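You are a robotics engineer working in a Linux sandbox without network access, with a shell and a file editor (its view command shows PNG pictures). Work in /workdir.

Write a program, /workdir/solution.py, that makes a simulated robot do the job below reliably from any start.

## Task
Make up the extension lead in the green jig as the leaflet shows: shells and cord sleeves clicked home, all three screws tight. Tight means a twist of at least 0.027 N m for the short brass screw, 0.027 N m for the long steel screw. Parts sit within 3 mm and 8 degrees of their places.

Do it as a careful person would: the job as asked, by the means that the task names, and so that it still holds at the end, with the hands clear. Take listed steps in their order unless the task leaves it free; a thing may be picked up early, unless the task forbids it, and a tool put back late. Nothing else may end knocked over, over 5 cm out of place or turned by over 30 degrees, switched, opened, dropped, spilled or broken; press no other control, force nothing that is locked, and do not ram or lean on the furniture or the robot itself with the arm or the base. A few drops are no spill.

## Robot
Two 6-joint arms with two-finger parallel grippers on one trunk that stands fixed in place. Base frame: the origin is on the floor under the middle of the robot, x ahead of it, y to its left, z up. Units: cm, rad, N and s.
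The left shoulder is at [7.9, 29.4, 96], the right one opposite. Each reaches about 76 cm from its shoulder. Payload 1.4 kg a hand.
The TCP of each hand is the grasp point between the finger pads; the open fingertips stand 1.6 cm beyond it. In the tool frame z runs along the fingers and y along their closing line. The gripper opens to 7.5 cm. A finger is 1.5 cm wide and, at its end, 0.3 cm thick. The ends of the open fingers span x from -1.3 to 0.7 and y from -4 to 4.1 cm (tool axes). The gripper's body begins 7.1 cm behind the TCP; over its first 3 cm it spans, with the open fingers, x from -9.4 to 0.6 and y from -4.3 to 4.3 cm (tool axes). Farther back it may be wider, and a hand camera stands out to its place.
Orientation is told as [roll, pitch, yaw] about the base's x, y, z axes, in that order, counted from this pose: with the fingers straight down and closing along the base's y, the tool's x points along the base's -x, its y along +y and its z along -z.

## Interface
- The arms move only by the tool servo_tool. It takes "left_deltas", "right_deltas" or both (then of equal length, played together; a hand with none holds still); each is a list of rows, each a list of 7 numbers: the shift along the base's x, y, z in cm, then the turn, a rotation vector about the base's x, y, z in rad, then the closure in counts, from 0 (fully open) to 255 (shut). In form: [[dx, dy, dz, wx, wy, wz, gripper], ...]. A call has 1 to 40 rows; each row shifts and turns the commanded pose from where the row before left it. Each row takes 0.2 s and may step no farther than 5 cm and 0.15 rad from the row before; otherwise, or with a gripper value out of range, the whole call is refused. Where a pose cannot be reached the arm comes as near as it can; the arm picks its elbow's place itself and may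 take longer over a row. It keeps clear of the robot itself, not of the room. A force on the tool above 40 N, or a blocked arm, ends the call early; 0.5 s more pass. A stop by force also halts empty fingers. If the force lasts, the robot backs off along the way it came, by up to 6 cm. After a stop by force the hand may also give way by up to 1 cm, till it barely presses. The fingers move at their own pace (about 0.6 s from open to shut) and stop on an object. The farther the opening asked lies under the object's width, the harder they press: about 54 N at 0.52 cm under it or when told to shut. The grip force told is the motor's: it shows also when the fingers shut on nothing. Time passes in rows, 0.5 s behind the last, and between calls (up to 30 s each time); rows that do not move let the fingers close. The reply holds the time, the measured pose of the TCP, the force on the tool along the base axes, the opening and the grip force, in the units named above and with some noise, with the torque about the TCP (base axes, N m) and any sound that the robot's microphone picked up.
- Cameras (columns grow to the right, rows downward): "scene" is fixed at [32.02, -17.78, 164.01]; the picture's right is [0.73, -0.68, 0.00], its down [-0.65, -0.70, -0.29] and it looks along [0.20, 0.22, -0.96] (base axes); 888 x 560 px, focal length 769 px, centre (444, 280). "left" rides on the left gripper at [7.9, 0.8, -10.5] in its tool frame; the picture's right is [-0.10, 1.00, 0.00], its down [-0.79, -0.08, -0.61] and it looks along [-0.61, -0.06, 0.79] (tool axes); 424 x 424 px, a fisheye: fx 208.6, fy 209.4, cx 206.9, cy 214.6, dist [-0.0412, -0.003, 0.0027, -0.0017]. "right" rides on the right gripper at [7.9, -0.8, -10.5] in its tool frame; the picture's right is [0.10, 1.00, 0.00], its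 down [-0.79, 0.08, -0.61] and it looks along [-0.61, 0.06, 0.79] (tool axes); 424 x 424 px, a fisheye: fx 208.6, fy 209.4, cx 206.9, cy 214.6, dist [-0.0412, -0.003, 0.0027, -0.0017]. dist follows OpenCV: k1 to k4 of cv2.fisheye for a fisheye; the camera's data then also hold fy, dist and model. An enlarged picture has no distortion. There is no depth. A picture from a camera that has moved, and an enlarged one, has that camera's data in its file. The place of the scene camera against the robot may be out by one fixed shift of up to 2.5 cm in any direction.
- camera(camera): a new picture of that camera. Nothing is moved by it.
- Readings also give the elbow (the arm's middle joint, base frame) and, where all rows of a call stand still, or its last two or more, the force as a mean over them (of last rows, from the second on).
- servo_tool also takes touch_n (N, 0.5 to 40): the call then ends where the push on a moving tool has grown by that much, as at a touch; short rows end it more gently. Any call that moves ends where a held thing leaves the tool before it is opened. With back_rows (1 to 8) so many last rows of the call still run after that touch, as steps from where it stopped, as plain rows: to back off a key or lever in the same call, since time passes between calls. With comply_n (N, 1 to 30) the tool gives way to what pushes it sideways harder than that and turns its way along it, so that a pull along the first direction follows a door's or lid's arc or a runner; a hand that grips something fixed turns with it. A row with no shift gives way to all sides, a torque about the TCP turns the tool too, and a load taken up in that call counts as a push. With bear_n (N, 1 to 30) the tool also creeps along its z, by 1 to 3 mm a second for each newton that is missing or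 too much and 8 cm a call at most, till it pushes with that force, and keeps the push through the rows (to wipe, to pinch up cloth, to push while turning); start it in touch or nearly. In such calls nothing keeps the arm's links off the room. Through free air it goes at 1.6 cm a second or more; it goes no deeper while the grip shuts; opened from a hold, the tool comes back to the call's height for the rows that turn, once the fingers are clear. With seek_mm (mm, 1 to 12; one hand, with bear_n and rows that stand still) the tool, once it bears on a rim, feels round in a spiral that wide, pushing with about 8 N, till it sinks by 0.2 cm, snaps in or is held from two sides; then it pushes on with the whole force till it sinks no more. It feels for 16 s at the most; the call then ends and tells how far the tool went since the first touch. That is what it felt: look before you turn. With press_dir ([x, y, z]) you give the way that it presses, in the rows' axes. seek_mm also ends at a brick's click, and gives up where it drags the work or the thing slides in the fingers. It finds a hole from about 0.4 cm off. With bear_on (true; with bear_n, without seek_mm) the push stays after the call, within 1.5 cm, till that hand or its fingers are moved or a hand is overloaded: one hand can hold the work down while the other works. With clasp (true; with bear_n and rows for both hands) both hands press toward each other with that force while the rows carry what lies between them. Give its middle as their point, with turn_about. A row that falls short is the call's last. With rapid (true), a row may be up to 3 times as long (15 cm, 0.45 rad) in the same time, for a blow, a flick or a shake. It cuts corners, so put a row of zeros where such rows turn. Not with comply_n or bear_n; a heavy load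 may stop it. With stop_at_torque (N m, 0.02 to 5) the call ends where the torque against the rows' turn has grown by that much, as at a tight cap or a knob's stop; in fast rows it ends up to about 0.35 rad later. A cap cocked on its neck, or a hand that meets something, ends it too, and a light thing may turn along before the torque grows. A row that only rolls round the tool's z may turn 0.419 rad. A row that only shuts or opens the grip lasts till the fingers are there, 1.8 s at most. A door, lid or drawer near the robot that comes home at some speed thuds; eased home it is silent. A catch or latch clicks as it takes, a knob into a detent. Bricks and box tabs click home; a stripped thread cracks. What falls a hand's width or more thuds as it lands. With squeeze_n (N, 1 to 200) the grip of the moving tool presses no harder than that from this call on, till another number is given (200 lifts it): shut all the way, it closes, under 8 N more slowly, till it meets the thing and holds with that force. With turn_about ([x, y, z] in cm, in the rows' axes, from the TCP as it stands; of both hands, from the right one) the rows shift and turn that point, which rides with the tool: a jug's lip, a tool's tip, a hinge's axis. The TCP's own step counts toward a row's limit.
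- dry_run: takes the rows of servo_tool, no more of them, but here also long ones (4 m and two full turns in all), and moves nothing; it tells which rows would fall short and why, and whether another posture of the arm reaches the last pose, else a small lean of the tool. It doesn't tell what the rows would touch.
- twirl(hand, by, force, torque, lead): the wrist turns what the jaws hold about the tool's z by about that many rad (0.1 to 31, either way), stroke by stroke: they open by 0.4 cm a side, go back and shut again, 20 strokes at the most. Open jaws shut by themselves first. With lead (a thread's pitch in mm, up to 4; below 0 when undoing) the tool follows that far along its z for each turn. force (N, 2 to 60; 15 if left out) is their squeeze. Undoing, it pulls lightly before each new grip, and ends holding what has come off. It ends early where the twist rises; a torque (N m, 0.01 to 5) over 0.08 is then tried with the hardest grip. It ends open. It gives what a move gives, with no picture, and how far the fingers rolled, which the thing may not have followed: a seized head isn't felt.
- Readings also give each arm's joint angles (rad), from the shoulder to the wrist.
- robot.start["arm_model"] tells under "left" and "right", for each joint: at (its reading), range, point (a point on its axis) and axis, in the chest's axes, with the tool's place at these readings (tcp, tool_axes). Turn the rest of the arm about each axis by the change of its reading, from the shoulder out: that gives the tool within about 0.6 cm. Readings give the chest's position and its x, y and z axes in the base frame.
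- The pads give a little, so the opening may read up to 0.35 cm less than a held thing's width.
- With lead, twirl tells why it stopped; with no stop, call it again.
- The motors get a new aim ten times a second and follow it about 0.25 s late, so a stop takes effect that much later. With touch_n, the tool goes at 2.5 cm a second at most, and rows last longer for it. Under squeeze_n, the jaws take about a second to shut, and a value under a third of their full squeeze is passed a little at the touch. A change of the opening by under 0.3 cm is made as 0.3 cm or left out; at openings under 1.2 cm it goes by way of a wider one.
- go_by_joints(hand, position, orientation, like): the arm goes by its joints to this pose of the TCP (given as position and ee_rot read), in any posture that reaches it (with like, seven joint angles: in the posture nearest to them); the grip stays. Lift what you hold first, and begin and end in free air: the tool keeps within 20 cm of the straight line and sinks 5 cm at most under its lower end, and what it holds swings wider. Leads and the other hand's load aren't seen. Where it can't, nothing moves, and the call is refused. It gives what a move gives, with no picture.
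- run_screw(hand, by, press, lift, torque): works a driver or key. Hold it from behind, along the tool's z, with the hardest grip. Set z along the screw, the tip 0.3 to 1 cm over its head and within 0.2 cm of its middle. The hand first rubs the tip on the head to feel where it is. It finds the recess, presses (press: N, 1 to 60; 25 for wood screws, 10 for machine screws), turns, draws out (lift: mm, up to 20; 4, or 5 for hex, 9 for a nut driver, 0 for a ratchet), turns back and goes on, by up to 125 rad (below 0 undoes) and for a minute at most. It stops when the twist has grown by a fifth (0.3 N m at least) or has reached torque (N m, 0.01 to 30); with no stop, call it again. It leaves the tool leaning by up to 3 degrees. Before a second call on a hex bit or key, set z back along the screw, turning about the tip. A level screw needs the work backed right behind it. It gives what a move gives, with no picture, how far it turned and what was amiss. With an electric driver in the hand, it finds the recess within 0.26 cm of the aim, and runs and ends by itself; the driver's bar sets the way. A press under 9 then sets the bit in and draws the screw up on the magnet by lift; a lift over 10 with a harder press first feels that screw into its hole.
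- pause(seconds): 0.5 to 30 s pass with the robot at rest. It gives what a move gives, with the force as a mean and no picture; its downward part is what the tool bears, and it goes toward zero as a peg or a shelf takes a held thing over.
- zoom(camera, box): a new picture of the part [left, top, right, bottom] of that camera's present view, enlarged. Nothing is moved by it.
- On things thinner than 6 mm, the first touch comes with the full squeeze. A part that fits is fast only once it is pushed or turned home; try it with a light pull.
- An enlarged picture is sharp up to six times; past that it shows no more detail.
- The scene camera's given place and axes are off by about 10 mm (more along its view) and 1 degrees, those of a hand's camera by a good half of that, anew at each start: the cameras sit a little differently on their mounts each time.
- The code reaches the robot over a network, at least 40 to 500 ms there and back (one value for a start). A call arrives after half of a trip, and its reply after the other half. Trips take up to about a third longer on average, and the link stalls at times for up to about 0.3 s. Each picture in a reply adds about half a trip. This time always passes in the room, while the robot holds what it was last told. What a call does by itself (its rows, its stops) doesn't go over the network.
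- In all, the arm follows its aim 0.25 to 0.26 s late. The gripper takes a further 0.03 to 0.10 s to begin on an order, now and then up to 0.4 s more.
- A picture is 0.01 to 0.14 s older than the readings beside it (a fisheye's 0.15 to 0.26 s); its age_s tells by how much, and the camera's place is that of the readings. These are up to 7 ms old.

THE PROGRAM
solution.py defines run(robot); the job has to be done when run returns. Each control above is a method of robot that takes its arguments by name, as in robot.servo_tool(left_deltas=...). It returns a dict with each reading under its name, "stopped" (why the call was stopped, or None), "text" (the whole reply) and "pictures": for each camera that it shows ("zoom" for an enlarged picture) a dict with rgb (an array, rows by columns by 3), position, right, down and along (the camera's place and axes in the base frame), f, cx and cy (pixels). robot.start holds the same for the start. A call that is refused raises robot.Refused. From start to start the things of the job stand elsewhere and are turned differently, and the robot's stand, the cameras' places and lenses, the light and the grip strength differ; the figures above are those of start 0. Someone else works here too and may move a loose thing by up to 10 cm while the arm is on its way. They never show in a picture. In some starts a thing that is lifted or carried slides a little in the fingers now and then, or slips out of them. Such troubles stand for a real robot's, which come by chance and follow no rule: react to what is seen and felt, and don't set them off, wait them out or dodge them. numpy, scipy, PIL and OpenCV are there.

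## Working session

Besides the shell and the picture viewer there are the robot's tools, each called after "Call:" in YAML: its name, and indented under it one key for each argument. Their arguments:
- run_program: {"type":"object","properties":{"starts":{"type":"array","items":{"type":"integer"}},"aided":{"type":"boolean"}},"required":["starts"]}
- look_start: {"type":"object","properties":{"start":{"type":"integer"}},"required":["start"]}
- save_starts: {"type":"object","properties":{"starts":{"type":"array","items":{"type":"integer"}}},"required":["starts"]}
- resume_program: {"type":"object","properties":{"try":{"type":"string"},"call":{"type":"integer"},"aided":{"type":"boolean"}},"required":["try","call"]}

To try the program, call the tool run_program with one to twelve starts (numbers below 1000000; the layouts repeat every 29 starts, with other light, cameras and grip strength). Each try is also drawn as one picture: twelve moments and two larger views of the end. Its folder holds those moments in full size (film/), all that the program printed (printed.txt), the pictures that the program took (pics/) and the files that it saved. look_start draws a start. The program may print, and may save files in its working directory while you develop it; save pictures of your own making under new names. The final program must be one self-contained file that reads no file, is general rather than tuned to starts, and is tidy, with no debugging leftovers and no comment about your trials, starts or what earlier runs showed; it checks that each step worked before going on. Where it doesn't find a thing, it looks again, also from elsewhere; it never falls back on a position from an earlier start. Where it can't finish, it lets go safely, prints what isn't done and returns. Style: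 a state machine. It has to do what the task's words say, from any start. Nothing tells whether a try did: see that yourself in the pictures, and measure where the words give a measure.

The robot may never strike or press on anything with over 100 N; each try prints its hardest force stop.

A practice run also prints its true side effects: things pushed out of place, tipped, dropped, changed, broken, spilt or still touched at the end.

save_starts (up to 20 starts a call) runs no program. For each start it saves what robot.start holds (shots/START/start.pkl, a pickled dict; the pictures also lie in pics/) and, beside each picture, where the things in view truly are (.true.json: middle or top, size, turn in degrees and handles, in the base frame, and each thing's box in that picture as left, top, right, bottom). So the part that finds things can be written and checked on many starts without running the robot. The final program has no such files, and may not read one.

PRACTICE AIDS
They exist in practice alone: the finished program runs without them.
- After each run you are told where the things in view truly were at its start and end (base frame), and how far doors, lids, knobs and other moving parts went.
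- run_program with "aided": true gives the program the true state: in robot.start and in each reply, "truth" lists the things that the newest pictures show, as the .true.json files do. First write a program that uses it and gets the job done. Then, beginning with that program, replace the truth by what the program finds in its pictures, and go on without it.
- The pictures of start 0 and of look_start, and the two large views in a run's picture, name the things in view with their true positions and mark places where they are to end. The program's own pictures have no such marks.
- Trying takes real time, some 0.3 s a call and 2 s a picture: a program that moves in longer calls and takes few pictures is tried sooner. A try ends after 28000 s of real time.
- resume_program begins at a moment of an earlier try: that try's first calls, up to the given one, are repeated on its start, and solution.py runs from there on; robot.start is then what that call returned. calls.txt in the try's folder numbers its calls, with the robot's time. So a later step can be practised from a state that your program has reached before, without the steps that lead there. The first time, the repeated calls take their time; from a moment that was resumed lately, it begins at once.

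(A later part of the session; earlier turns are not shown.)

```bash
cd /workdir; cat src/cell.py src/handling.py
```

```text
from grips import *

# ---------------------------------------------------------------- the work place as the robot knows it

HOMES = {
    "cream lower shell": shift(-20.5, 7.2, 0.6), "white lower shell": shift(-11.5, 7.0, 0.6),
    "white upper shell": shift(-11.5, 0.8, 0.6), "black sleeve": shift(14.8, -2.6, 1.05),
    "white sleeve": shift(14.8, 3.2, 1.05), "screwdriver": shift(*DRIVER_STAND[:2], 0.0),
}
ROOM = Solid([], plain=[box(-70, 60, -30, 12.5, -8, TABLE_Z), box(-70, 60, 12.5, 40, -8, 11)])
ROOM.outline = ROOM.outline[np.abs(ROOM.outline[:, 1] - 12.5) < 0.01]
JIG_SLAB = Solid([], plain=[box(-7.5, 7.5, -6.2, 6.2, 0, JIG_SEAT)])
UP = np.array([0, 0, 1.0])


class Part(Body):
    def __init__(self, kind, T):
        super().__init__(T, SOLIDS[kind])
        self.kind = kind


def cheapest(options, judge):
    """Judge the (lower bound, item) options in their order, till none can beat the best (cost, result)."""
    best = (np.inf, None)
    for bound, item in sorted(options, key=lambda option: option[0]):
        if bound >= best[0] - 0.15:
            break
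        best = min(best, judge(item) or best, key=lambda result: result[0])
    return best


def gap(movers, things, reach=0.5):
    """The least distance, up to the reach, between solids at given poses and the things."""
    least = reach
    for thing in things:
        back, B = inv(thing.world), thing.solid
        for T, A in movers:
            T = back @ T
            middle = apply(T, A.middle)
            if np.linalg.norm(middle - np.clip(middle, B.low, B.high)) < A.radius + least:
                least = B.nearest(apply(T, A.outline), least)
                least = A.nearest(apply(inv(T), B.outline), least)
                if least < 0:
                    return least
    return least


def jig_guess(shot):
    """The pose that the jig has if it is the largest green patch, level and facing the robot; or None."""
    r, g, b = np.moveaxis(shot.image, 2, 0)
    mask = ((g > 1.12 * r + 2) & (g > 0.88 * b) & (g < 170)).astype(np.uint8)
    mask = cv2.morphologyEx(mask, cv2.MORPH_OPEN, np.ones((5, 5), np.uint8))
    outlines = cv2.findContours(mask, cv2.RETR_EXTERNAL, cv2.CHAIN_APPROX_NONE)[0]
    if not outlines:
        return None
    rays, eye = shot.rays(max(outlines, key=cv2.contourArea)[:, 0]), shot.camera.world[:3, 3]
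    if len(rays) < 50 or rays[:, 2].max() > -0.05:
        return None
    middle, (a, b), angle = cv2.minAreaRect((100 * rays[:, :2] / -rays[:, 2:]).astype(np.float32))
    drop = 100 * (15.0 + 12.4) / (a + b)
    yaw = wrap(np.radians(angle + (90 if a < b else 0)) + np.pi / 2, np.pi) - np.pi / 2
    return pose(rz(yaw), np.r_[eye[:2] + np.array(middle) * drop / 100, eye[2] - drop - JIG_TOP])


class Cell:
    """The arms and all known bodies; every pose is told in the board's frame."""

    def __init__(self, robot):
        self.robot = robot
        self.arms = {side: Arm(robot, side) for side in SIDES}
        self.board, self.jig = Part("board", np.eye(4)), Part("jig", np.eye(4))
        self.room, self.jig_slab = Body(np.eye(4), ROOM), Body(np.eye(4), JIG_SLAB, self.jig)
        self.parts = []

    def other(self, arm):
        return self.arms["left" if arm.side == "right" else "right"]

    @property
    def things(self):
        return [self.board, self.jig] + self.parts

    @property
    def screens(self):
        return self.things + [body for arm in self.arms.values() for body in arm.bodies]

    def obstacles(self, *but):
        """All that stands or lies about, but these."""
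        carried = [arm.held for arm in self.arms.values()]
        return [b for b in self.things + [self.room, self.jig_slab] if b not in but and b not in carried]

    def note(self, *what):
        """A hook for following the program's work."""

    # ---- looking

    def calibrate_camera(self, arm):
        """Find the camera's true place on the hand from its view of the fingers at three openings."""
        views = []
        for opening in (4.0, 1.2, OPEN):
            arm.grip(opening)
            shot = arm.picture(apply(arm.T, (0, 0, 0.3)), 3.0 + opening / 4)
            fingers = [Body(f.T, f.solid, arm.hand) for f in arm.fingers]
            views.append((shot, fingers, fingers))
        arm.camera.T = arm.told_mount
        arm.camera.doubt((0.4, 0.4, 0.8, 0.009, 0.009, 0.009), anew=True)
        fit = Fit(views, [arm.camera]).search(8).keep()
        self.note("camera", arm, fit)
        return fit.share() > 0.48

    def find_board(self, arm):
        """Find the jig and the board from where the arm is, and place the arm's base by them."""
        guess = jig_guess(arm.picture(apply(arm.camera.world, (0, -6, 20)), 15))
        if guess is not None:
            guess = jig_guess(arm.picture(guess[:3, 3], 14))
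        if guess is None:
            return False
        shot, seen, held = arm.picture(apply(guess, (-6, 0, 0)), 22), [self.board, self.jig], arm.T
        arm.hand.T = inv(guess) @ held
        arm.hand.doubt((1.0, 1.0, 1.5, 0.05, 0.05, 0.05), np.eye(4), anew=True)
        arm.hand.doubt((0, 0, 2.0, 0, 0, 0), arm.camera.world)
        fit = Fit([(shot, seen, seen + arm.bodies)], [arm.hand]).search(10)
        self.note("board", arm, fit)
        seen_at, base = arm.T, arm.T @ inv(held)
        found = fit.share() > 0.48 and base[2, 2] > 0.985
        if found:
            upright = rz(np.arctan2(base[1, 0], base[0, 0]))
            arm.base = pose(upright, -upright @ inv(base)[:3, 3])
            arm.P[:6, :6] = np.diag([3.0, 3.0, 3.0, 0.008, 0.008, 0.1]) ** 2
        arm.predict()
        if found:
            fit = Fit([(shot, seen, seen + arm.bodies)], [arm.hand])
            fit.set(np.linalg.solve(fit.roots[0], twist(inv(arm.T) @ seen_at)))
            fit.solve((2.5, 1.6, 1.0)).keep()
            arm.learn()
        return found

    def fit(self, shots, free=(), search=False):
        """Place the hands and the free bodies by the (arm, picture) pairs."""
        arms = list(dict.fromkeys(arm for arm, _ in shots))
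        known = [b for b in self.things if b in free or np.trace(b.cov) < 0.1]
        views = [(shot, known + [f for other in arms if other is not arm for f in other.fingers], self.screens) for arm, shot in shots]
        fit = Fit(views, list(free) + [arm.hand for arm in arms] + [shot.camera for _, shot in shots])
        fit = fit.search() if search else fit.solve((6, 4, 2.5, 1.6, 1.0))
        if fit.share() < 0.48 and not search:
            fit.undo()
            fit.search()
        fit.arms = arms
        self.note("look", arms[0], fit)
        return fit

    @staticmethod
    def accept(fit):
        fit.keep()
        for arm in fit.arms:
            arm.learn()

    def look(self, arm, point, radius, free=(), search=False):
        """Take a picture, and place the hand and the free bodies by it if it shows them well enough."""
        fit = self.fit([(arm, arm.picture(point, radius))], free, search)
        if fit.share() < 0.42:
            fit.undo()
            return False
        self.accept(fit)
        return True

    def calibrate_fingers(self, arm):
        """Let the other hand's camera see the fingertips over the jig, to tell how far ahead of their own camera they are."""
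        point = np.array([-2.0, -2.6, 4.0])
        poses = [pose(rz(yaw) @ ry(-pitch) @ DOWN, point + (0, 0, TIP_Z)) for pitch in (0.1, 0.4, 0.7) for yaw in (1.57, 1.0, 2.1)]
        T = next(T for T in poses if slack(arm.joints_for(T)) > 0.2)
        arm.grip(2.5)
        self.go(arm, T)
        self.look(arm, point - (0, 0, 2), 7)
        if self.post_spotter(arm, point, T):
            jaw = Body(np.eye(4), None, arm.hand).doubt((0.03, 0.03, 0.2, 0, 0, 0), arm.camera.world)
            for finger in arm.fingers:
                finger.parent = jaw
            fit = self.fit([(each, each.picture(point - (0, 0, 1), 5)) for each in (self.other(arm), arm)], [jaw], True)
            for finger in arm.fingers:
                finger.parent = arm.hand
            if min(fit.share(finger) for finger in arm.fingers) > 0.3:
                self.accept(fit)
                arm.move_fingers(jaw.T)
            else:
                fit.undo()

    # ---- moving about

    def lifted(self, arm, q, height):
        """A posture with the hand that much higher, drawn in toward the shoulder where it must be."""
        T = raised(forward(arm.side, q), height)
        inward = -rz(q[0])[:, 0]
        for pull in np.arange(0, 12, 0.5):
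            higher = inverse(arm.side, shift(*pull * inward) @ T)
            if higher is not None and higher[2] > min(q[2], 0.5):
                return np.clip(higher, Q_LOW + 0.01, Q_HIGH - 0.01)
        return q

    def travel(self, arm, q):
        """Take the arm to a posture, over whatever stands between."""
        other = self.other(arm)
        things = self.obstacles() + other.bodies + [other.held] * (other.held is not None)

        def room(posture):
            return gap(arm.solids(arm.pose_at(posture), loaded=True), things, 1.5)

        def clear(path):
            for a, b in zip(path[:-1], path[1:]):
                count = int(np.abs(b - a) @ (45, 45, 30, 24, 17, 9) / 1.5) + 1
                for posture in np.linspace(a, b, count + 1)[1:]:
                    tip = arm.pose_at(posture)[:3, 3]
                    need = min(1.5, *(free + 0.35 * np.linalg.norm(tip - end) for free, end in ends))
                    if room(posture) < need - 0.15:
                        return False
            return True

        ends = [(room(posture), arm.pose_at(posture)[:3, 3]) for posture in (arm.q, q)]
        low = min(end[2] for _, end in ends)
        for height in (0, 2, 4.5, 8, 13, 18):
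            vias = [self.lifted(arm, posture, low + height - end[2]) if low + height > end[2] else posture
                    for posture, (_, end) in zip((arm.q, q), ends)]
            if clear([arm.q] + vias + [q]):
                break
        self.note("travel", arm.side, height, q)
        if arm.follow(vias + [q]):
            raise Stuck("the %s arm was stopped on its way" % arm.side)

    def park(self, arm):
        if np.abs(arm.q - PARKED).max() > 0.1:
            self.travel(arm, PARKED)

    def apart(self, arm, q):
        """How far the middle of the arm's links is from the other arm's, in that posture."""
        other = self.other(arm)
        return np.linalg.norm(arm.links(q)[:, None] - other.links(other.q), axis=2).min()

    def go(self, arm, T):
        """Take the hand to a pose, with the other arm out of the way."""
        q, other = arm.joints_for(T), self.other(arm)
        if slack(q) < 0:
            raise Stuck("out of the %s arm's reach" % arm.side)
        way = np.linspace(arm.q, q, 10)
        if any(self.apart(arm, p) < 15 or gap(arm.solids(arm.pose_at(p), loaded=True), other.bodies, 4) < 4 for p in way):
            self.park(other)
        self.travel(arm, q)

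    def vantages(self, arm, point, distances):
        """Poses of the hand from which its camera sees the point clear of the fingers, each with the ray."""
        aim = unit(arm.camera.T[:3, :3] @ (0, -0.32, 1))
        for heading, tilt, distance in product(np.radians(np.arange(0, 360, 20)), np.radians([8, 20, 32, 44, 56, 68]), distances):
            R = rz(heading) @ ry(np.arctan2(-aim[0], aim[2]) - tilt) @ DOWN
            T = pose(R, point - distance * R @ aim - R @ arm.camera.T[:3, 3])
            q = arm.joints_for(T)
            if slack(q) > 0.08 and q[2] > 0.45:
                yield T, q, R @ aim

    def visible(self, eye, points, solids):
        """The share of the points that none of the (pose, solid) pairs hides."""
        hidden = [solid.hides(apply(inv(T), eye), apply(inv(T), points), 0.1) for T, solid in solids]
        return 1 - np.any(hidden, axis=0).mean() if hidden else 1.0

    def vantage(self, arm, point, distance, unlike=()):
        """The cost and pose of a hand that sees the point from that far, and from other sides than these rays."""
        tall = [(b.world, b.solid) for b in self.parts if b.kind == "screwdriver" and np.linalg.norm(b.middle - point) > 1]
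        options = [(np.arccos(-ray[2]) ** 2 + 3 * sum(np.exp((ray @ seen - 1) / 0.12) for seen in unlike)
                    + 0.08 * np.abs(q - arm.q).sum(), T) for T, q, ray in self.vantages(arm, point, [distance])]
        for cost, T in sorted(options, key=lambda option: option[0]):
            if (self.visible((T @ arm.camera.T)[:3, 3], point + box(-1, 1, -1, 1, 0, 0), tall) == 1
                    and gap(arm.solids(T, loaded=True), self.obstacles(), 1.5) >= 1.5):
                return cost, T
        return np.inf, None

    def post_spotter(self, arm, point, T, points=None):
        """Bring the other hand to see the point across the view that this hand has from T; tells if it can."""
        other = self.other(arm)
        if other.held is not None:
            return False
        own = unit(point - (T @ arm.camera.T)[:3, 3])
        points = point + box(-0.6, 0.6, -0.6, 0.6, -0.3, -0.1) if points is None else points
        working = [Body(*pair) for pair in arm.solids(T) + arm.solids(raised(T, 3))]
        tall = [(b.world, b.solid) for b in self.parts if b.kind == "screwdriver" and b is not arm.held]
        links = arm.links(arm.joints_for(T))
        options = list(self.vantages(other, point, (20, 26, 33)))
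        here = apply(inv(other.camera.world), point)
        if np.linalg.norm(unit(here)[:2] - (0, -0.3)) < 0.3 and here[2] < 36:
            options.append((other.T, other.q, unit(point - other.camera.world[:3, 3])))

        def judge(option):
            cost, pose_, q = option
            if np.linalg.norm(other.links(q)[:, None] - links, axis=2).min() < 16:
                return None
            solids = other.solids(pose_, OPEN)
            if gap(solids, self.obstacles(), 2) < 2 or gap(solids, working, 4.5) < 4.5:
                return None
            return cost + 1.5 * (1 - self.visible((pose_ @ other.camera.T)[:3, 3], points, arm.solids(T) + solids[:2] + tall)), q

        costs = [1.5 * (ray @ own) ** 2 + 0.02 * np.linalg.norm(point - (pose_ @ other.camera.T)[:3, 3]) + 0.3 * (q is not other.q)
                 for pose_, q, ray in options]
        cost, q = cheapest([(c, (c, pose_, q)) for c, (pose_, q, _) in zip(costs, options)], judge)
        self.note("spotter", cost)
        if cost > 2.5:
            return False
        if other.opening < OPEN:
            other.grip(OPEN)
        if q is not other.q:
            self.travel(other, q)
        return True
from cell import *

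# ---------------------------------------------------------------- taking parts up and putting them down

HOVER = 2.2


class Lost(Stuck):
    """A part is not where it was thought to be."""


class Hold:
    """An arm with a grip on a part at some pose: the hand's pose there, the opening to come and go with, the cost."""

    def __init__(self, arm, grip, T, opening, cost):
        self.arm, self.grip, self.T, self.opening, self.cost = arm, grip, T, opening, cost


def way_out(T):
    """Upward, but along the faces of the fingers."""
    return unit(UP - T[2, 1] * T[:3, 1])


def backed(T, distance):
    return shift(*distance * way_out(T)) @ T


def strain(arm, *poses):
    """A cost for coming near the arm's limits at these poses; infinite beyond them."""
    cost = 0.0
    for T in poses:
        q = arm.joints_for(T)
        if slack(q) < 0.04 or q[2] < 0.42:
            return np.inf
        cost = max(cost, max(0, 0.75 - q[2]) + 3 * max(0, 0.12 - slack(q)))
    return cost


class Handling(Cell):
    def hold(self, arm, part, P, grip, drops=(0,)):
        """The Hold for this grip on the part if it were at P (or so little above it), or None."""
        if grip.T[:3, 2] @ P[2, :3] > -0.4 or strain(arm, P @ grip.T, raised(P @ grip.T, HOVER)) == np.inf:
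            return None
        things = self.obstacles(part)
        for drop in drops:
            T = raised(P @ grip.T, drop)
            if gap(arm.solids(T, grip.width), things, 0.1) < 0.05:
                continue
            beside = things + [Body(raised(P, drop), part.solid)]
            rooms = [(min(gap(arm.solids(backed(T, h), grip.width + 2 * margin), beside, 0.3) for h in (0, 0.8, 1.7)), margin)
                     for margin in (0.55, 0.35, 0.22)]
            room, margin = max(rooms, key=lambda r: r[0] + 0.15 * r[1])
            if room > 0.04:
                cost = strain(arm, T, raised(T, HOVER)) + 4 * max(0, 0.2 - room) + (0.55 - margin) + 1.5 * drop
                return Hold(arm, grip, T, grip.width + 2 * margin, cost)
        return None

    def sight(self, arms, part, radius=None, also=(), point=None):
        """Look from one or both hands at a part that should be about where it is known to be, and place it better."""
        point, radius = part.middle if point is None else point, radius or part.solid.radius + 1.5
        shots, cov = [(arm, arm.picture(point, radius)) for arm in arms], part.cov
        for search in (False, True):
            fit = self.fit(shots, [part, *also], search)
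            if len(shots) > 1 and fit.share(None, shots[1][1]) < 0.35:
                fit.undo()
                shots = shots[:1]
                fit = self.fit(shots, [part, *also], search)
            if fit.share() > 0.38 and fit.share(part) > 0.42:
                self.accept(fit)
                return fit
            fit.undo()
            part.doubt((0.4, 0.4, 0.1, 0.03, 0.03, 0.15), pose(None, part.middle))
        part.cov = cov
        raise Lost("the %s is not where it was" % part.kind)

    def eyes(self, arm, part, P, T):
        """The hands that watch the part at P while this hand is at T."""
        points = apply(P, part.solid.outline[::len(part.solid.outline) // 40])
        return [arm] + [self.other(arm)] * self.post_spotter(arm, apply(P, part.solid.middle), T, points)

    def pick(self, part, hold, squeeze=25):
        arm, grip = hold.arm, hold.grip
        arm.grip(hold.opening)
        self.go(arm, backed(part.world @ grip.T, HOVER))
        eyes = self.eyes(arm, part, part.world, part.world @ grip.T)
        arm.settle(backed(part.world @ grip.T, HOVER - 0.4), within=(0.25, 0.25, 0.3), angle=0.03)
        part.doubt((0.06, 0.06, 0.02, 0.01, 0.01, 0.02), pose(None, part.middle))
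        self.sight(eyes, part)
        arm.settle(backed(part.world @ grip.T, 0.8), within=(0.1, 0.1, 0.15), angle=0.02)
        self.sight(eyes, part)
        arm.settle(part.world @ grip.T, within=(0.07, 0.07, 0.05), angle=0.02)
        off = twist(inv(part.world @ grip.T) @ arm.T)
        arm.grip(0, squeeze)
        self.note("shut", off, arm.width, grip.width, arm.grip_force)
        if not -0.4 < arm.width - grip.width < 0.2:
            arm.grip(hold.opening)
            arm.glide(shift(*HOVER * way_out(arm.T)))
            raise Lost("the fingers missed the %s" % part.kind)
        part.parent, part.T, arm.held = arm.hand, inv(grip.T @ motion(off * (1, 0, 1, 0.5, 1, 0))), part
        part.doubt((0.07, 0.03, 0.07, 0.03, 0.03, 0.015), arm.T @ shift(0, 0, TIP_Z), anew=True)
        arm.glide(shift(0, 0, HOVER + 0.8), step=0.4)
        self.sight(eyes, part)

    def let_go(self, arm, opening, onto=None):
        part, arm.held = arm.held, None
        part.attach(onto)
        arm.grip(opening)
        arm.glide(shift(*(HOVER + 0.4) * way_out(arm.T)), step=0.4)
        part.doubt((0.1, 0.1, 0.15, 0.04, 0.04, 0.04), pose(None, part.middle), anew=True)

    def put(self, hold, onto, seat, mouth):
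        """Lower the held part onto its seat on another body; it begins to enter at the mouth's height above it."""
        arm = hold.arm
        part, drop = arm.held, hold.T[2, 3] - (onto.world @ seat @ hold.grip.T)[2, 3]

        def aim(height):
            return raised(onto.world @ seat, height) @ inv(part.T)

        def point():
            return apply(part.T, part.solid.middle)

        self.go(arm, aim(mouth + 1.2))
        eyes = self.eyes(arm, part, raised(onto.world @ seat, mouth), aim(mouth))
        arm.settle(aim(mouth + 0.7), point(), within=(0.25, 0.25, 0.25), angle=0.03)
        self.sight(eyes, part, also=[onto])
        arm.settle(aim(mouth + 0.2), point(), within=(0.06, 0.06, 0.1))
        self.sight(eyes, part, also=[onto])
        arm.settle(aim(mouth + 0.1), point(), within=(0.05, 0.05, 0.15))
        arm.settle(aim(drop + 0.1), point(), within=(0.1, 0.1, 0.07), angle=0.03, tries=3)
        self.note("put", arm.miss(aim(drop), point()), arm.force)
        self.let_go(arm, hold.opening, onto)
        self.sight(eyes, part, also=[onto])
        self.note("seat", part.kind, twist(inv(seat) @ part.T))
```

```bash
cd /workdir; cat src/plan.py dev.py exp.py replay.py show.py dbg.py last.sh
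```

```text
from handling import *

# ---------------------------------------------------------------- choosing grips and ways

MAP_CORNER, MAP_CELL = np.array([-60.0, -22.0]), 0.2
FLIP = pose(rz(np.pi))


class Goal:
    """Where a kind of part belongs on another body.

    It begins to enter at the mouth's height above its seat, and may be let go by up to the drop above it.
    """

    def __init__(self, kind, onto, seats, mouth, drop):
        self.kind, self.onto, self.seats, self.mouth = kind, onto, seats, mouth
        self.drops = np.arange(0, drop + 0.01, 0.1)


def reach(arm, P, grip):
    """What a grip on a part at P costs at the least."""
    T = P @ grip.T
    return np.inf if T[2, 2] > -0.4 else strain(arm, T, raised(T, HOVER))


def resting(kind):
    """The pose in which a part is laid on a level place at the origin, ready to be taken for its seat."""
    R = np.eye(3)
    if "screw" in kind:
        R = ry(-np.pi / 2 - 0.09)
    if kind == "prong":
        R = ry(-0.16)
    corners = SOLIDS[kind].corners @ R.T
    return pose(R, -np.r_[(corners.min(0) + corners.max(0))[:2] / 2, corners[:, 2].min()])


class Planner(Handling):
    def heights(self, *but):
        """A function that tells the height of the highest known thing at each point."""
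        grid = np.full((220, 500), TABLE_Z, np.float32)
        pieces = [apply(b.world, piece) for b in self.obstacles(self.room, *but) for piece in b.solid.pieces]
        for corners in sorted(pieces, key=lambda c: c[:, 2].max()):
            outline = cv2.convexHull(np.round((corners[:, :2] - MAP_CORNER) / MAP_CELL).astype(np.int32))
            cv2.fillConvexPoly(grid, outline, float(corners[:, 2].max()))

        def height(points):
            cells = np.clip(np.round((np.asarray(points)[..., :2] - MAP_CORNER) / MAP_CELL).astype(int), 0, (499, 219))
            return grid[cells[..., 1], cells[..., 0]]
        return height

    def stages(self, part):
        """Poses, each with a cost, in which the part could lie free and level on the board or the jig."""
        height, rest = self.heights(part), resting(part.kind)
        half = apply(rest, part.solid.corners).max(0)[:2]
        grid = np.array(list(product(*(np.linspace(-1, 1, int(4 * h) + 8) for h in half), [0])))
        poses = []
        for yaw in np.radians(np.arange(0, 360, 30)):
            spots = np.array(list(product(np.arange(-29, 4.1, 0.5), np.arange(-9.5, 6.1, 0.5), [0])))
            spots[:, 2] = height(spots)
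            def levels(size):
                return height(spots[:, None] + (grid * np.r_[size, 0]) @ rz(yaw).T) - spots[:, 2:]

            around = [levels(half + margin) for margin in (0.3, 0.7, 1.1, 1.5)]
            room = sum((level.max(1) < 0.05) * (0.5 + 0.5 * (level.min(1) > -0.05)) for level in around)
            room *= (np.abs(levels(np.maximum(0.7 * half, np.minimum(half + 0.6, 1.2)))).max(1) < 0.05)
            room *= (np.abs(spots[:, 2]) < 0.1) | (np.abs(spots[:, 2] - JIG_SEAT) < 0.1)
            cost, taken = 0.3 * (4 - room) + 0.2 * (spots[:, 2] < 1), []
            for k in np.argsort(cost):
                if room[k] and len(taken) < 5 and all(np.linalg.norm(spots[k] - spot) > 6 for spot in taken):
                    taken.append(spots[k])
                    poses.append((cost[k], pose(rz(yaw), spots[k]) @ rest))
        return poses

    def holds(self, part, poses, drops=(0,), count=10):
        """The cheapest few Holds of each arm on the part at any of the poses."""
        found = []
        for arm in self.arms.values():
            options = [(grip.cost + reach(arm, P, grip), P, grip) for P in poses for grip in GRIPS[part.kind]]
            options = sorted((o for o in options if o[0] < np.inf), key=lambda o: o[0])
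            found += islice(filter(None, (self.hold(arm, part, P, grip, drops) for _, P, grip in options)), count)
        return found

    def finish(self, arm, part, grip, goal):
        """The cost, Hold and seat for seating the part with this grip."""
        options = [(self.hold(arm, part, goal.onto.world @ seat, grip, goal.drops), seat) for seat in goal.seats]
        return min(((hold.cost, hold, seat) for hold, seat in options if hold), key=lambda o: o[0], default=(np.inf, None, None))

    def direct(self, part, goal):
        """The cost and the Hold for taking the part where it lies and seating it with the same grip."""
        def judge(item):
            pick = self.hold(item[0], part, part.world, item[1])
            return pick and (item[1].cost + pick.cost + self.finish(item[0], part, item[1], goal)[0], pick)

        options = [(grip.cost + reach(arm, part.world, grip) + min(reach(arm, goal.onto.world @ seat, grip) for seat in goal.seats),
                    (arm, grip)) for arm in self.arms.values() for grip in GRIPS[part.kind]]
        return cheapest(options, judge)

    def staged(self, part, picks, finishers):
        """The cost of laying the part down with one of the picks, so that one of the finishers can take it;
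        and that pick, with its Hold at the place and the part's pose there."""
        def ranked(holds, P):
            return [(h.cost + h.grip.cost + reach(h.arm, P, h.grip), (h, P)) for h in holds]

        def judge_hold(drops):
            def judge(item):
                first, P = item
                then = self.hold(first.arm, part, P, first.grip, drops)
                return then and (first.cost + first.grip.cost + then.cost, (first, then, P))
            return judge

        def judge(item):
            cost, P = item
            lay = cheapest(ranked(picks, P), judge_hold(np.arange(0, 0.7, 0.1)))
            return lay[1] and (cost + lay[0] + cheapest(ranked(finishers, P), judge_hold((0,)))[0], lay[1])

        if not picks or not finishers:
            return np.inf, None
        return cheapest([(cost + sum(min(r[0] for r in ranked(holds, P)) for holds in (picks, finishers)), (cost, P))
                         for cost, P in self.stages(part)], judge)
"""development harness: logging, overlays, checkpoints"""
import os
os.environ['OMP_NUM_THREADS']='1'; os.environ['OPENBLAS_NUM_THREADS']='1'
import sys; sys.path.insert(0,'/workdir'); sys.path.insert(0,'/workdir/src')
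from dbg import *
from plan import *
cv2.setNumThreads(1)
LOG=None; N=[0]; ROB=[None]; T0=time.time()
def log(*a):
    global LOG
    if LOG is None: LOG=open('log.txt','w'); os.makedirs('dbg',exist_ok=True)
    print('[%d %.0fs]'%(ROB[0].calls if ROB[0] else 0,ROB[0].t if ROB[0] else 0),*[(np.round(x,3) if isinstance(x,(float,np.floating,np.ndarray)) else x) for x in a],file=LOG,flush=True)
class Proxy:
    def __init__(s,r,calls=0): s.r=r; s.start=r.start; s.calls=calls; s.t=0; s.Refused=r.Refused; s.truth={}; s.see(r.start); ROB[0]=s
    def see(s,r):
        s.t=r.get('time_s',s.t)
        if r.get('truth'): s.last_truth=r['truth']
    def __getattr__(s,k):
        if k.startswith('__') or k in('r','last_truth'): raise AttributeError(k)
        def f(**a):
            r=getattr(s.r,k)(**a); s.calls+=1; s.see(r)
            if r.get('stopped'): log('STOPPED',r['stopped'])
            for l in r['text'].split('\n'):
                if 'sound' in l or 'heard' in l or 'click' in l or 'thud' in l or 'crack' in l: log('SOUND',l[:200])
            return r
        return f
def short(b): return getattr(b,'kind','f' if b.solid in FINGERS.values() else 'hand')
def note(self,what,*a):
    if len(a)>=2 and isinstance(a[1],Fit):
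        arm,fit=a[:2]; N[0]+=1
        seen=list(dict.fromkeys(r[0] for r in fit.tally)); L=fit.lengths
        log(what,'#%d'%N[0],arm.side[0],'/'.join('%.2f'%fit.share(None,v[0]) for v in fit.views),'u2=%.0f'%(fit.u@fit.u),' '.join('%s:%.2f/%d'%(short(b).replace(' shell','').replace(' ','_'),fit.share(b),L(b)[1]) for b in seen if b in fit.free[:2] or short(b) in ('jig','f')),'|',' '.join(short(b)[0]+':'+','.join('%.2f'%v if k<3 else '%.1f'%v for k,v in enumerate(tw(inv(s)@b.T))) for s,b in list(zip(fit.start,fit.free))[:3] if not any(b is v[0].camera for v in fit.views) and np.abs(tw(inv(s)@b.T)).max()>0 or what=='camera'),*a[2:])
        ims=[overlay(sh,seen,scr,label='#%d %s %.2f'%(N[0],what,fit.share())) for sh,seen,scr in fit.views]
        Image.fromarray(np.hstack(ims)).save('dbg/%04d.jpg'%N[0],quality=92)
    elif what!='travel': log(what,*a)
Cell.note=note
def snap(cell,point,half=74,name=''):
    """scene camera zoom near a board point, for my own eyes"""
    r=cell.robot; p=r.start['pictures'].get('scene') or cell.scene; cell.scene=p
    d=apply(inv(cell.arms['right'].base),point)-p['position']; z=d@p['along']; u,v=p['f']*(d@p['right'])/z+p['cx'],p['f']*(d@p['down'])/z+p['cy']
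    h=int(half*.63); u=int(np.clip(u,half,888-half)); v=int(np.clip(v,h,560-h)); N[0]+=1
    q=r.zoom(camera='scene',box=[u-half,v-h,u+half,v+h]); Image.fromarray(q['pictures']['zoom']['rgb']).save('dbg/%04d.jpg'%N[0],quality=92); log('snap #%d'%N[0],name); return q
class Pk(pickle.Pickler):
    def persistent_id(s,o):
        if isinstance(o,Proxy): return 'robot'
        if isinstance(o,Solid):
            for k,v in SOLIDS.items():
                if v is o: return 'S:'+k
            for k,v in FINGERS.items():
                if v is o: return 'F:%d'%k
def save(obj,name):
    log('CHECKPOINT',name); Pk(open('cp_%s.pkl'%name,'wb')).dump((obj,ROB[0].calls))
def load(robot,fn):
    px=Proxy(robot)
    class U(pickle.Unpickler):
        def persistent_load(s,i): return px if i=='robot' else SOLIDS[i[2:]] if i[0]=='S' else FINGERS[int(i[2:])]
    obj,px.calls=U(open(fn,'rb')).load(); return obj
from dev import *
def startup(cell):
    for arm in cell.arms.values():
        cell.calibrate_camera(arm); log(arm.side,'mount',tw(inv(arm.told_mount)@arm.camera.T))
    L,R=cell.arms['left'],cell.arms['right']
    R.follow([PARKED]); L.follow([np.array([-.65,.5,1.3,1.1,0,0])]); ok=cell.find_board(L); log(ok,tw(inv(L.base)))
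    L.follow([PARKED]); R.follow([np.array([.5,.5,1.3,1.1,0,0])]); ok=cell.find_board(R); log(ok,tw(inv(R.base)))
    P={k:Part(k,T) for k,T in {**HOMES,'cream upper shell':shift(-20.5,.5,0)}.items()}; cell.parts+=P.values(); cell.P=P
    for p in P.values(): p.doubt((.05,.05,.03,.01,.01,.01))
    for arm,pts in ((R,[(0,0,0),(12,0,0),(-12,-3,0),(0,0,0)]),(L,[(-14,-3,0),(-26,-3,0),(-4,-3,0),(-20,-4,0)])):
        rays=[]
        for k,p in enumerate(pts):
            p=np.array(p,float); c,T=cell.vantage(arm,p,26 if k==0 else 21,rays); cell.go(arm,T); rays.append(unit(p-arm.camera.world[:3,3]))
            cell.look(arm,p,13 if k==0 else 9,search=True)
        log(tw(inv(arm.base)),np.degrees(arm.errors[:6]))
    for arm in (L,R): cell.calibrate_fingers(arm)
def gdesc(h): 
    T=h.T; return '%s tilt=%s x=%s open=%.2f cost=%.2f gT=%s'%(h.arm.side,np.degrees(np.arcsin(T[2,:2])).round(0),T[:2,0].round(1),h.opening,h.cost,h.grip.T[:3,3].round(2))
def do(cell,part,goal,squeeze=25):
  for k in range(2):
    t=time.time(); c,pick=cell.direct(part,goal); stage=None
    if c>1.8:
        c2,r=cell.staged(part,cell.holds(part,[part.world]),cell.holds(part,[goal.onto.world@s for s in goal.seats],goal.drops))
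        if c2+1.5<c: pick,stage=r[0],r
    log('plan',part.kind,c,time.time()-t,gdesc(pick),stage and tw(stage[2]))
    cell.pick(part,pick,squeeze)
    g=Grip(inv(part.T),pick.grip.width); log('in hand',tw(inv(pick.grip.T)@g.T))
    if stage: cell.put(stage[1],cell.board,stage[2],0.6); continue
    c,hold,seat=cell.finish(pick.arm,part,pick.grip,goal); log(gdesc(hold))
    cell.put(hold,goal.onto,seat,goal.mouth); break

def resume(robot,run,name):
    return load(robot,glob.glob('/workdir/runs/*'+run+'*')[-1]+'/cp_%s.pkl'%name)
def views(cell,arm,point,radius,n=3,dist=15,free=(),rays=None):
    rays=rays or []; point=np.array(point,float)
    for k in range(n):
        c,T=cell.vantage(arm,point,dist,rays)
        if T is None: break
        cell.go(arm,T); rays.append(unit(point-arm.camera.world[:3,3])); cell.look(arm,point,radius,free)
        for b in free: log(short(b),tw(b.T),np.sqrt(np.diag(b.cov)))

def goals(cell):
    P=cell.P
    return dict(cl=Goal('cream lower shell',cell.jig,[shift(0,BLOCK_Y,JIG_SEAT)],1.25,.6),wl=Goal('white lower shell',cell.jig,[shift(PLUG_X,PLUG_Y,JIG_SEAT)],1.05,.5),
      cu=Goal('cream upper shell',P['cream lower shell'],[shift(0,0,BLOCK_SEAM)],.45,.3),wu=Goal('white upper shell',P['white lower shell'],[shift(0,0,PLUG_SEAM)],.45,.3))
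from dev import *
class Fake:
    """plays a run's recorded zooms back in order"""
    Refused=Exception
    def __init__(s,run):
        n=int(run.split('start')[1]); s.start=pickle.load(open('/workdir/shots/%d/start.pkl'%n,'rb')); s.f=sorted(glob.glob(run+'/pics/*_zoom.png')); s.k=0
    def zoom(s,camera,box):
        s.k+=1; return dict(pictures=dict(zoom=load_pic(s.f[s.k-1])),text='')
def fake_cell(run,cls=Handling):
    os.makedirs('/workdir/runs_off/dbg',exist_ok=True); os.chdir('/workdir/runs_off')
    cell=cls(Proxy(Fake(run)))
    for arm in cell.arms.values():
        def grip(o,sq=None,arm=arm):
            arm.width=o
            for b,sg in zip(arm.fingers,(1,-1)): b.T=shift(0,sg*o/2,0)
        arm.grip=grip
    return cell
if __name__=='__main__':
    cell=fake_cell(sys.argv[1]); L,R=cell.arms['left'],cell.arms['right']
    for arm in (L,R): t=time.time(); cell.calibrate_camera(arm); log(time.time()-t)
    t=time.time(); cell.find_board(R); log(time.time()-t,tw(inv(R.base)))
    for arm in [R]*4+[L]*4:
        t=time.time(); cell.look(arm,np.zeros(3),9,search=True); log(time.time()-t,tw(inv(arm.base)),np.degrees(arm.errors[:6]))
def offline(run,name):
    run=glob.glob('/workdir/runs/*'+run+'*')[-1]; os.makedirs('/workdir/runs_off/dbg',exist_ok=True); os.chdir('/workdir/runs_off')
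    return load(Fake(run),run+'/cp_%s.pkl'%name)
import sys,glob
from dbg import *
run=sys.argv[1]; run=sorted(glob.glob('/workdir/runs/*'))[-1] if run=='-' else glob.glob('/workdir/runs/*'+run+'*')[-1]
cols=int(sys.argv[2]); ims=[]
for a in sys.argv[3:]:
    for n in (range(int(a.split('-')[0]),int(a.split('-')[1])+1) if '-' in a else [int(a)]):
        im=np.array(Image.open(run+'/dbg/%04d.jpg'%n))
        if im.shape[0]==424: ims+=[im[:,k:k+424] for k in range(0,im.shape[1],424)]
        else: ims.append(cv2.resize(im[:,164:724],(424,424),interpolation=cv2.INTER_AREA))
grid(ims,cols,'/workdir/pics/a.png')
import sys; sys.path.insert(0,'/workdir/src')
from hand import *
import pickle,json,glob,time
from PIL import Image
np.set_printoptions(precision=3,suppress=True,linewidth=170)
COL=[(255,0,0),(0,60,255),(0,255,0),(255,0,255),(0,255,255),(255,255,0)]
def overlay(shot,bodies,screens=None,scale=1,gamma=.8,label=None):
    im=cv2.resize(np.ascontiguousarray(shot.rgb),None,fx=scale,fy=scale,interpolation=cv2.INTER_CUBIC); im=(255*(im/255.)**gamma).astype(np.uint8)
    for k,b in enumerate(bodies):
        if b.solid is None or not len(b.solid.points): continue
        for p in (Edges(shot,b,bodies if screens is None else screens,1500).pixels+.5)*scale-.5:
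            x,y=int(round(p[0])),int(round(p[1]))
            if 0<=x<im.shape[1] and 0<=y<im.shape[0]: im[y,x]=COL[k%6]
    if label: cv2.putText(im,label,(3,14),0,.45,(0,0,0),3,cv2.LINE_AA); cv2.putText(im,label,(3,14),0,.45,(255,255,255),1,cv2.LINE_AA)
    return im
def grid(ims,cols,fn):
    h=max(i.shape[0] for i in ims); w=max(i.shape[1] for i in ims)
    W=np.zeros((h*((len(ims)+cols-1)//cols),w*cols,3),np.uint8)
    for k,i in enumerate(ims): W[k//cols*h:k//cols*h+i.shape[0],k%cols*w:k%cols*w+i.shape[1]]=i
    Image.fromarray(W).save(fn)
def load_pic(fn):
    d=json.load(open(fn[:-4]+'.json')); d['rgb']=np.array(Image.open(fn).convert('RGB'))
    return d
def tw(T): t=twist(T); return np.r_[t[:3],np.degrees(t[3:])].round(2)
ls -d /workdir/runs/* | tail -1
```

```bash
cd /workdir; tail -40 runs/023_start0/log.txt; python3 show.py 023 4 20-23
```

```text
[6 4s] camera #1 l 0.61/0.54/0.65 u2=2 f:0.48/443 f:0.74/473 f:0.50/548 f:0.58/546 f:0.52/351 f:0.77/364 | h:-0.19,0.34,0.16,0.1,-0.1,0.5
[6 4s] left mount [-0.19  0.34  0.16  0.05 -0.09  0.53]
[12 10s] camera #2 r 0.68/0.44/0.75 u2=2 f:0.65/414 f:0.70/472 f:0.42/548 f:0.46/539 f:0.66/310 f:0.82/370 | h:-0.16,0.03,0.42,0.2,-0.5,-0.2
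[12 10s] right mount [-0.16  0.03  0.42  0.21 -0.45 -0.17]
[17 17s] board #3 l 0.65 u2=0 jig:0.69/625 | h:0.10,-0.47,0.53,-0.7,-0.5,-0.1
[17 17s] True [ 53.27  -7.7   73.    -0.05   0.02 -93.43]
[22 28s] board #4 r 0.57 u2=1 jig:0.66/714 | h:-0.20,-1.35,0.06,-2.9,0.5,-0.0
[22 28s] True [ 53.11  -5.16  73.02  -0.03  -0.18 -84.5 ]
[24 40s] look #5 r 0.71 u2=4 jig:0.72/1082 | h:0.80,0.25,0.21,0.4,-1.1,-0.1
[26 50s] look #6 r 0.55 u2=6 jig:0.48/914 | h:-0.24,-0.33,-0.17,0.6,0.2,-0.1
[28 56s] look #7 r 0.61 u2=13 jig:0.61/705 | h:0.69,-0.05,0.24,-0.0,0.5,-0.3
[30 62s] look #8 r 0.65 u2=11 jig:0.62/1827 | h:0.14,-0.04,0.06,-0.4,-0.1,0.1
[30 62s] [ 53.12  -5.61  72.59  -0.18   1.06 -89.28] [ 0.111  0.518  0.036  0.115  2.225 -5.344]
[33 73s] look #9 l 0.73 u2=3 jig:0.71/822 | h:0.23,-0.60,0.24,-0.0,-0.7,0.1
[35 84s] look #10 l 0.66 u2=5  | h:-0.40,0.13,0.03,-0.2,0.6,0.1
[37 89s] look #11 l 0.62 u2=5 jig:0.68/1327 | h:0.24,0.18,0.14,-0.0,0.2,0.1
[39 96s] look #12 l 0.65 u2=14 jig:0.90/71 | h:0.38,-0.14,-0.03,-0.0,0.2,-0.1
[39 96s] [ 54.15  -7.06  73.47  -0.3   -0.16 -89.82] [-0.188 -0.265  0.197 -0.863  1.501  3.507]
[42 104s] look #13 l 0.68 u2=6 jig:0.69/1683 | h:0.02,0.14,0.04,-0.3,-0.1,0.0
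[42 104s] spotter 1.734
[45 108s] look #14 r 0.55/0.64 u2=8 jig:0.59/3344 f:0.62/167 f:0.68/360 | h:0.07,0.02,-0.09,0.0,0.0,0.0 h:-0.05,0.03,-0.20,0.1,-0.1,-0.2 h:0.08,-0.01,0.05,-0.0,0.1,0.0
[49 121s] look #15 r 0.64 u2=3 jig:0.64/1723 | h:-0.08,-0.06,0.06,0.0,0.0,0.1
[49 121s] spotter 1.923
[53 128s] look #16 l 0.74/0.60 u2=6 jig:0.69/3734 f:0.85/383 | h:0.01,-0.01,-0.05,0.0,0.0,0.0 h:-0.05,-0.03,0.01,0.1,-0.2,-0.3 h:-0.02,0.02,0.00,0.0,-0.0,0.0
[53 128s] CHECKPOINT start
[53 128s] plan cream lower shell 2.963 7.778 left tilt=[-46.   0.] x=[ 0.  -0.7] open=1.86 cost=0.62 gT=[-1.9  -0.65  1.92] None
[55 146s] spotter 1.425
[60 153s] look #17 l 0.68/0.60 u2=16 cream_lower:0.61/4863 f:0.80/257 | c:-0.02,0.03,0.00,-0.4,-0.0,-0.3 h:0.03,0.03,0.05,-0.1,0.0,-0.0 h:0.00,0.27,0.09,-0.1,-0.0,0.1
[64 157s] look #18 l 0.68/0.59 u2=12 cream_lower:0.60/4622 f:0.73/291 | c:-0.00,0.00,0.00,0.0,-0.0,-0.0 h:0.03,-0.13,-0.05,0.1,0.0,-0.0 h:-0.00,0.02,-0.01,0.0,-0.0,-0.0
[73 169s] shut [ 0.054  0.04  -0.02  -0.002  0.004 -0.002] 0.65 0.76 44.8
[76 171s] look #19 l 0.67/0.59 u2=13 cream_lower:0.60/4390 f:0.83/313 | c:0.01,0.00,0.01,-0.1,-0.1,-0.2 h:0.10,-0.15,-0.02,-0.0,-0.0,0.1 h:0.01,0.00,-0.00,0.0,-0.0,-0.0
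[76 171s] in hand [ 0.07  0.   -0.03 -0.26  0.15 -0.13]
[76 171s] left tilt=[-46.   0.] x=[ 0.  -0.7] open=1.86 cost=0.62 gT=[-1.9  -0.65  1.92]
[78 184s] spotter 1.153
[82 190s] look #20 l 0.56/0.55 u2=22 jig:0.49/2573 cream_lower:0.58/4229 f:0.58/144 f:0.68/307 | c:-0.00,0.00,0.00,-0.1,0.0,0.2 h:-0.07,0.20,0.11,-0.2,0.0,0.2
[92 201s] look #21 l 0.57/0.55 u2=7 jig:0.50/2522 cream_lower:0.58/4247 f:0.65/141 f:0.80/306 | c:0.00,-0.00,0.00,-0.1,-0.0,0.1 h:0.02,0.06,0.02,-0.1,0.0,0.1
[95 207s] put (array([ 0.013, -0.181, -0.911]), array([-0.009,  0.001, -0.003])) [-3.58  -5.715  6.898]
[99 211s] look #22 l 0.47/0.46 u2=7 jig:0.53/2738 cream_lower:0.33/4240 f:0.71/129 f:0.70/305 | c:0.04,-0.06,-0.08,-0.3,0.9,0.1 h:0.10,-0.08,-0.02,0.1,0.1,0.2
[99 211s] look #23 l 0.48/0.46 u2=7 jig:0.53/2743 cream_lower:0.34/4239 f:0.71/129 f:0.70/305 | c:0.10,-0.07,-0.08,-1.3,0.3,0.3 h:0.10,-0.08,-0.02,0.1,0.1,0.2
```

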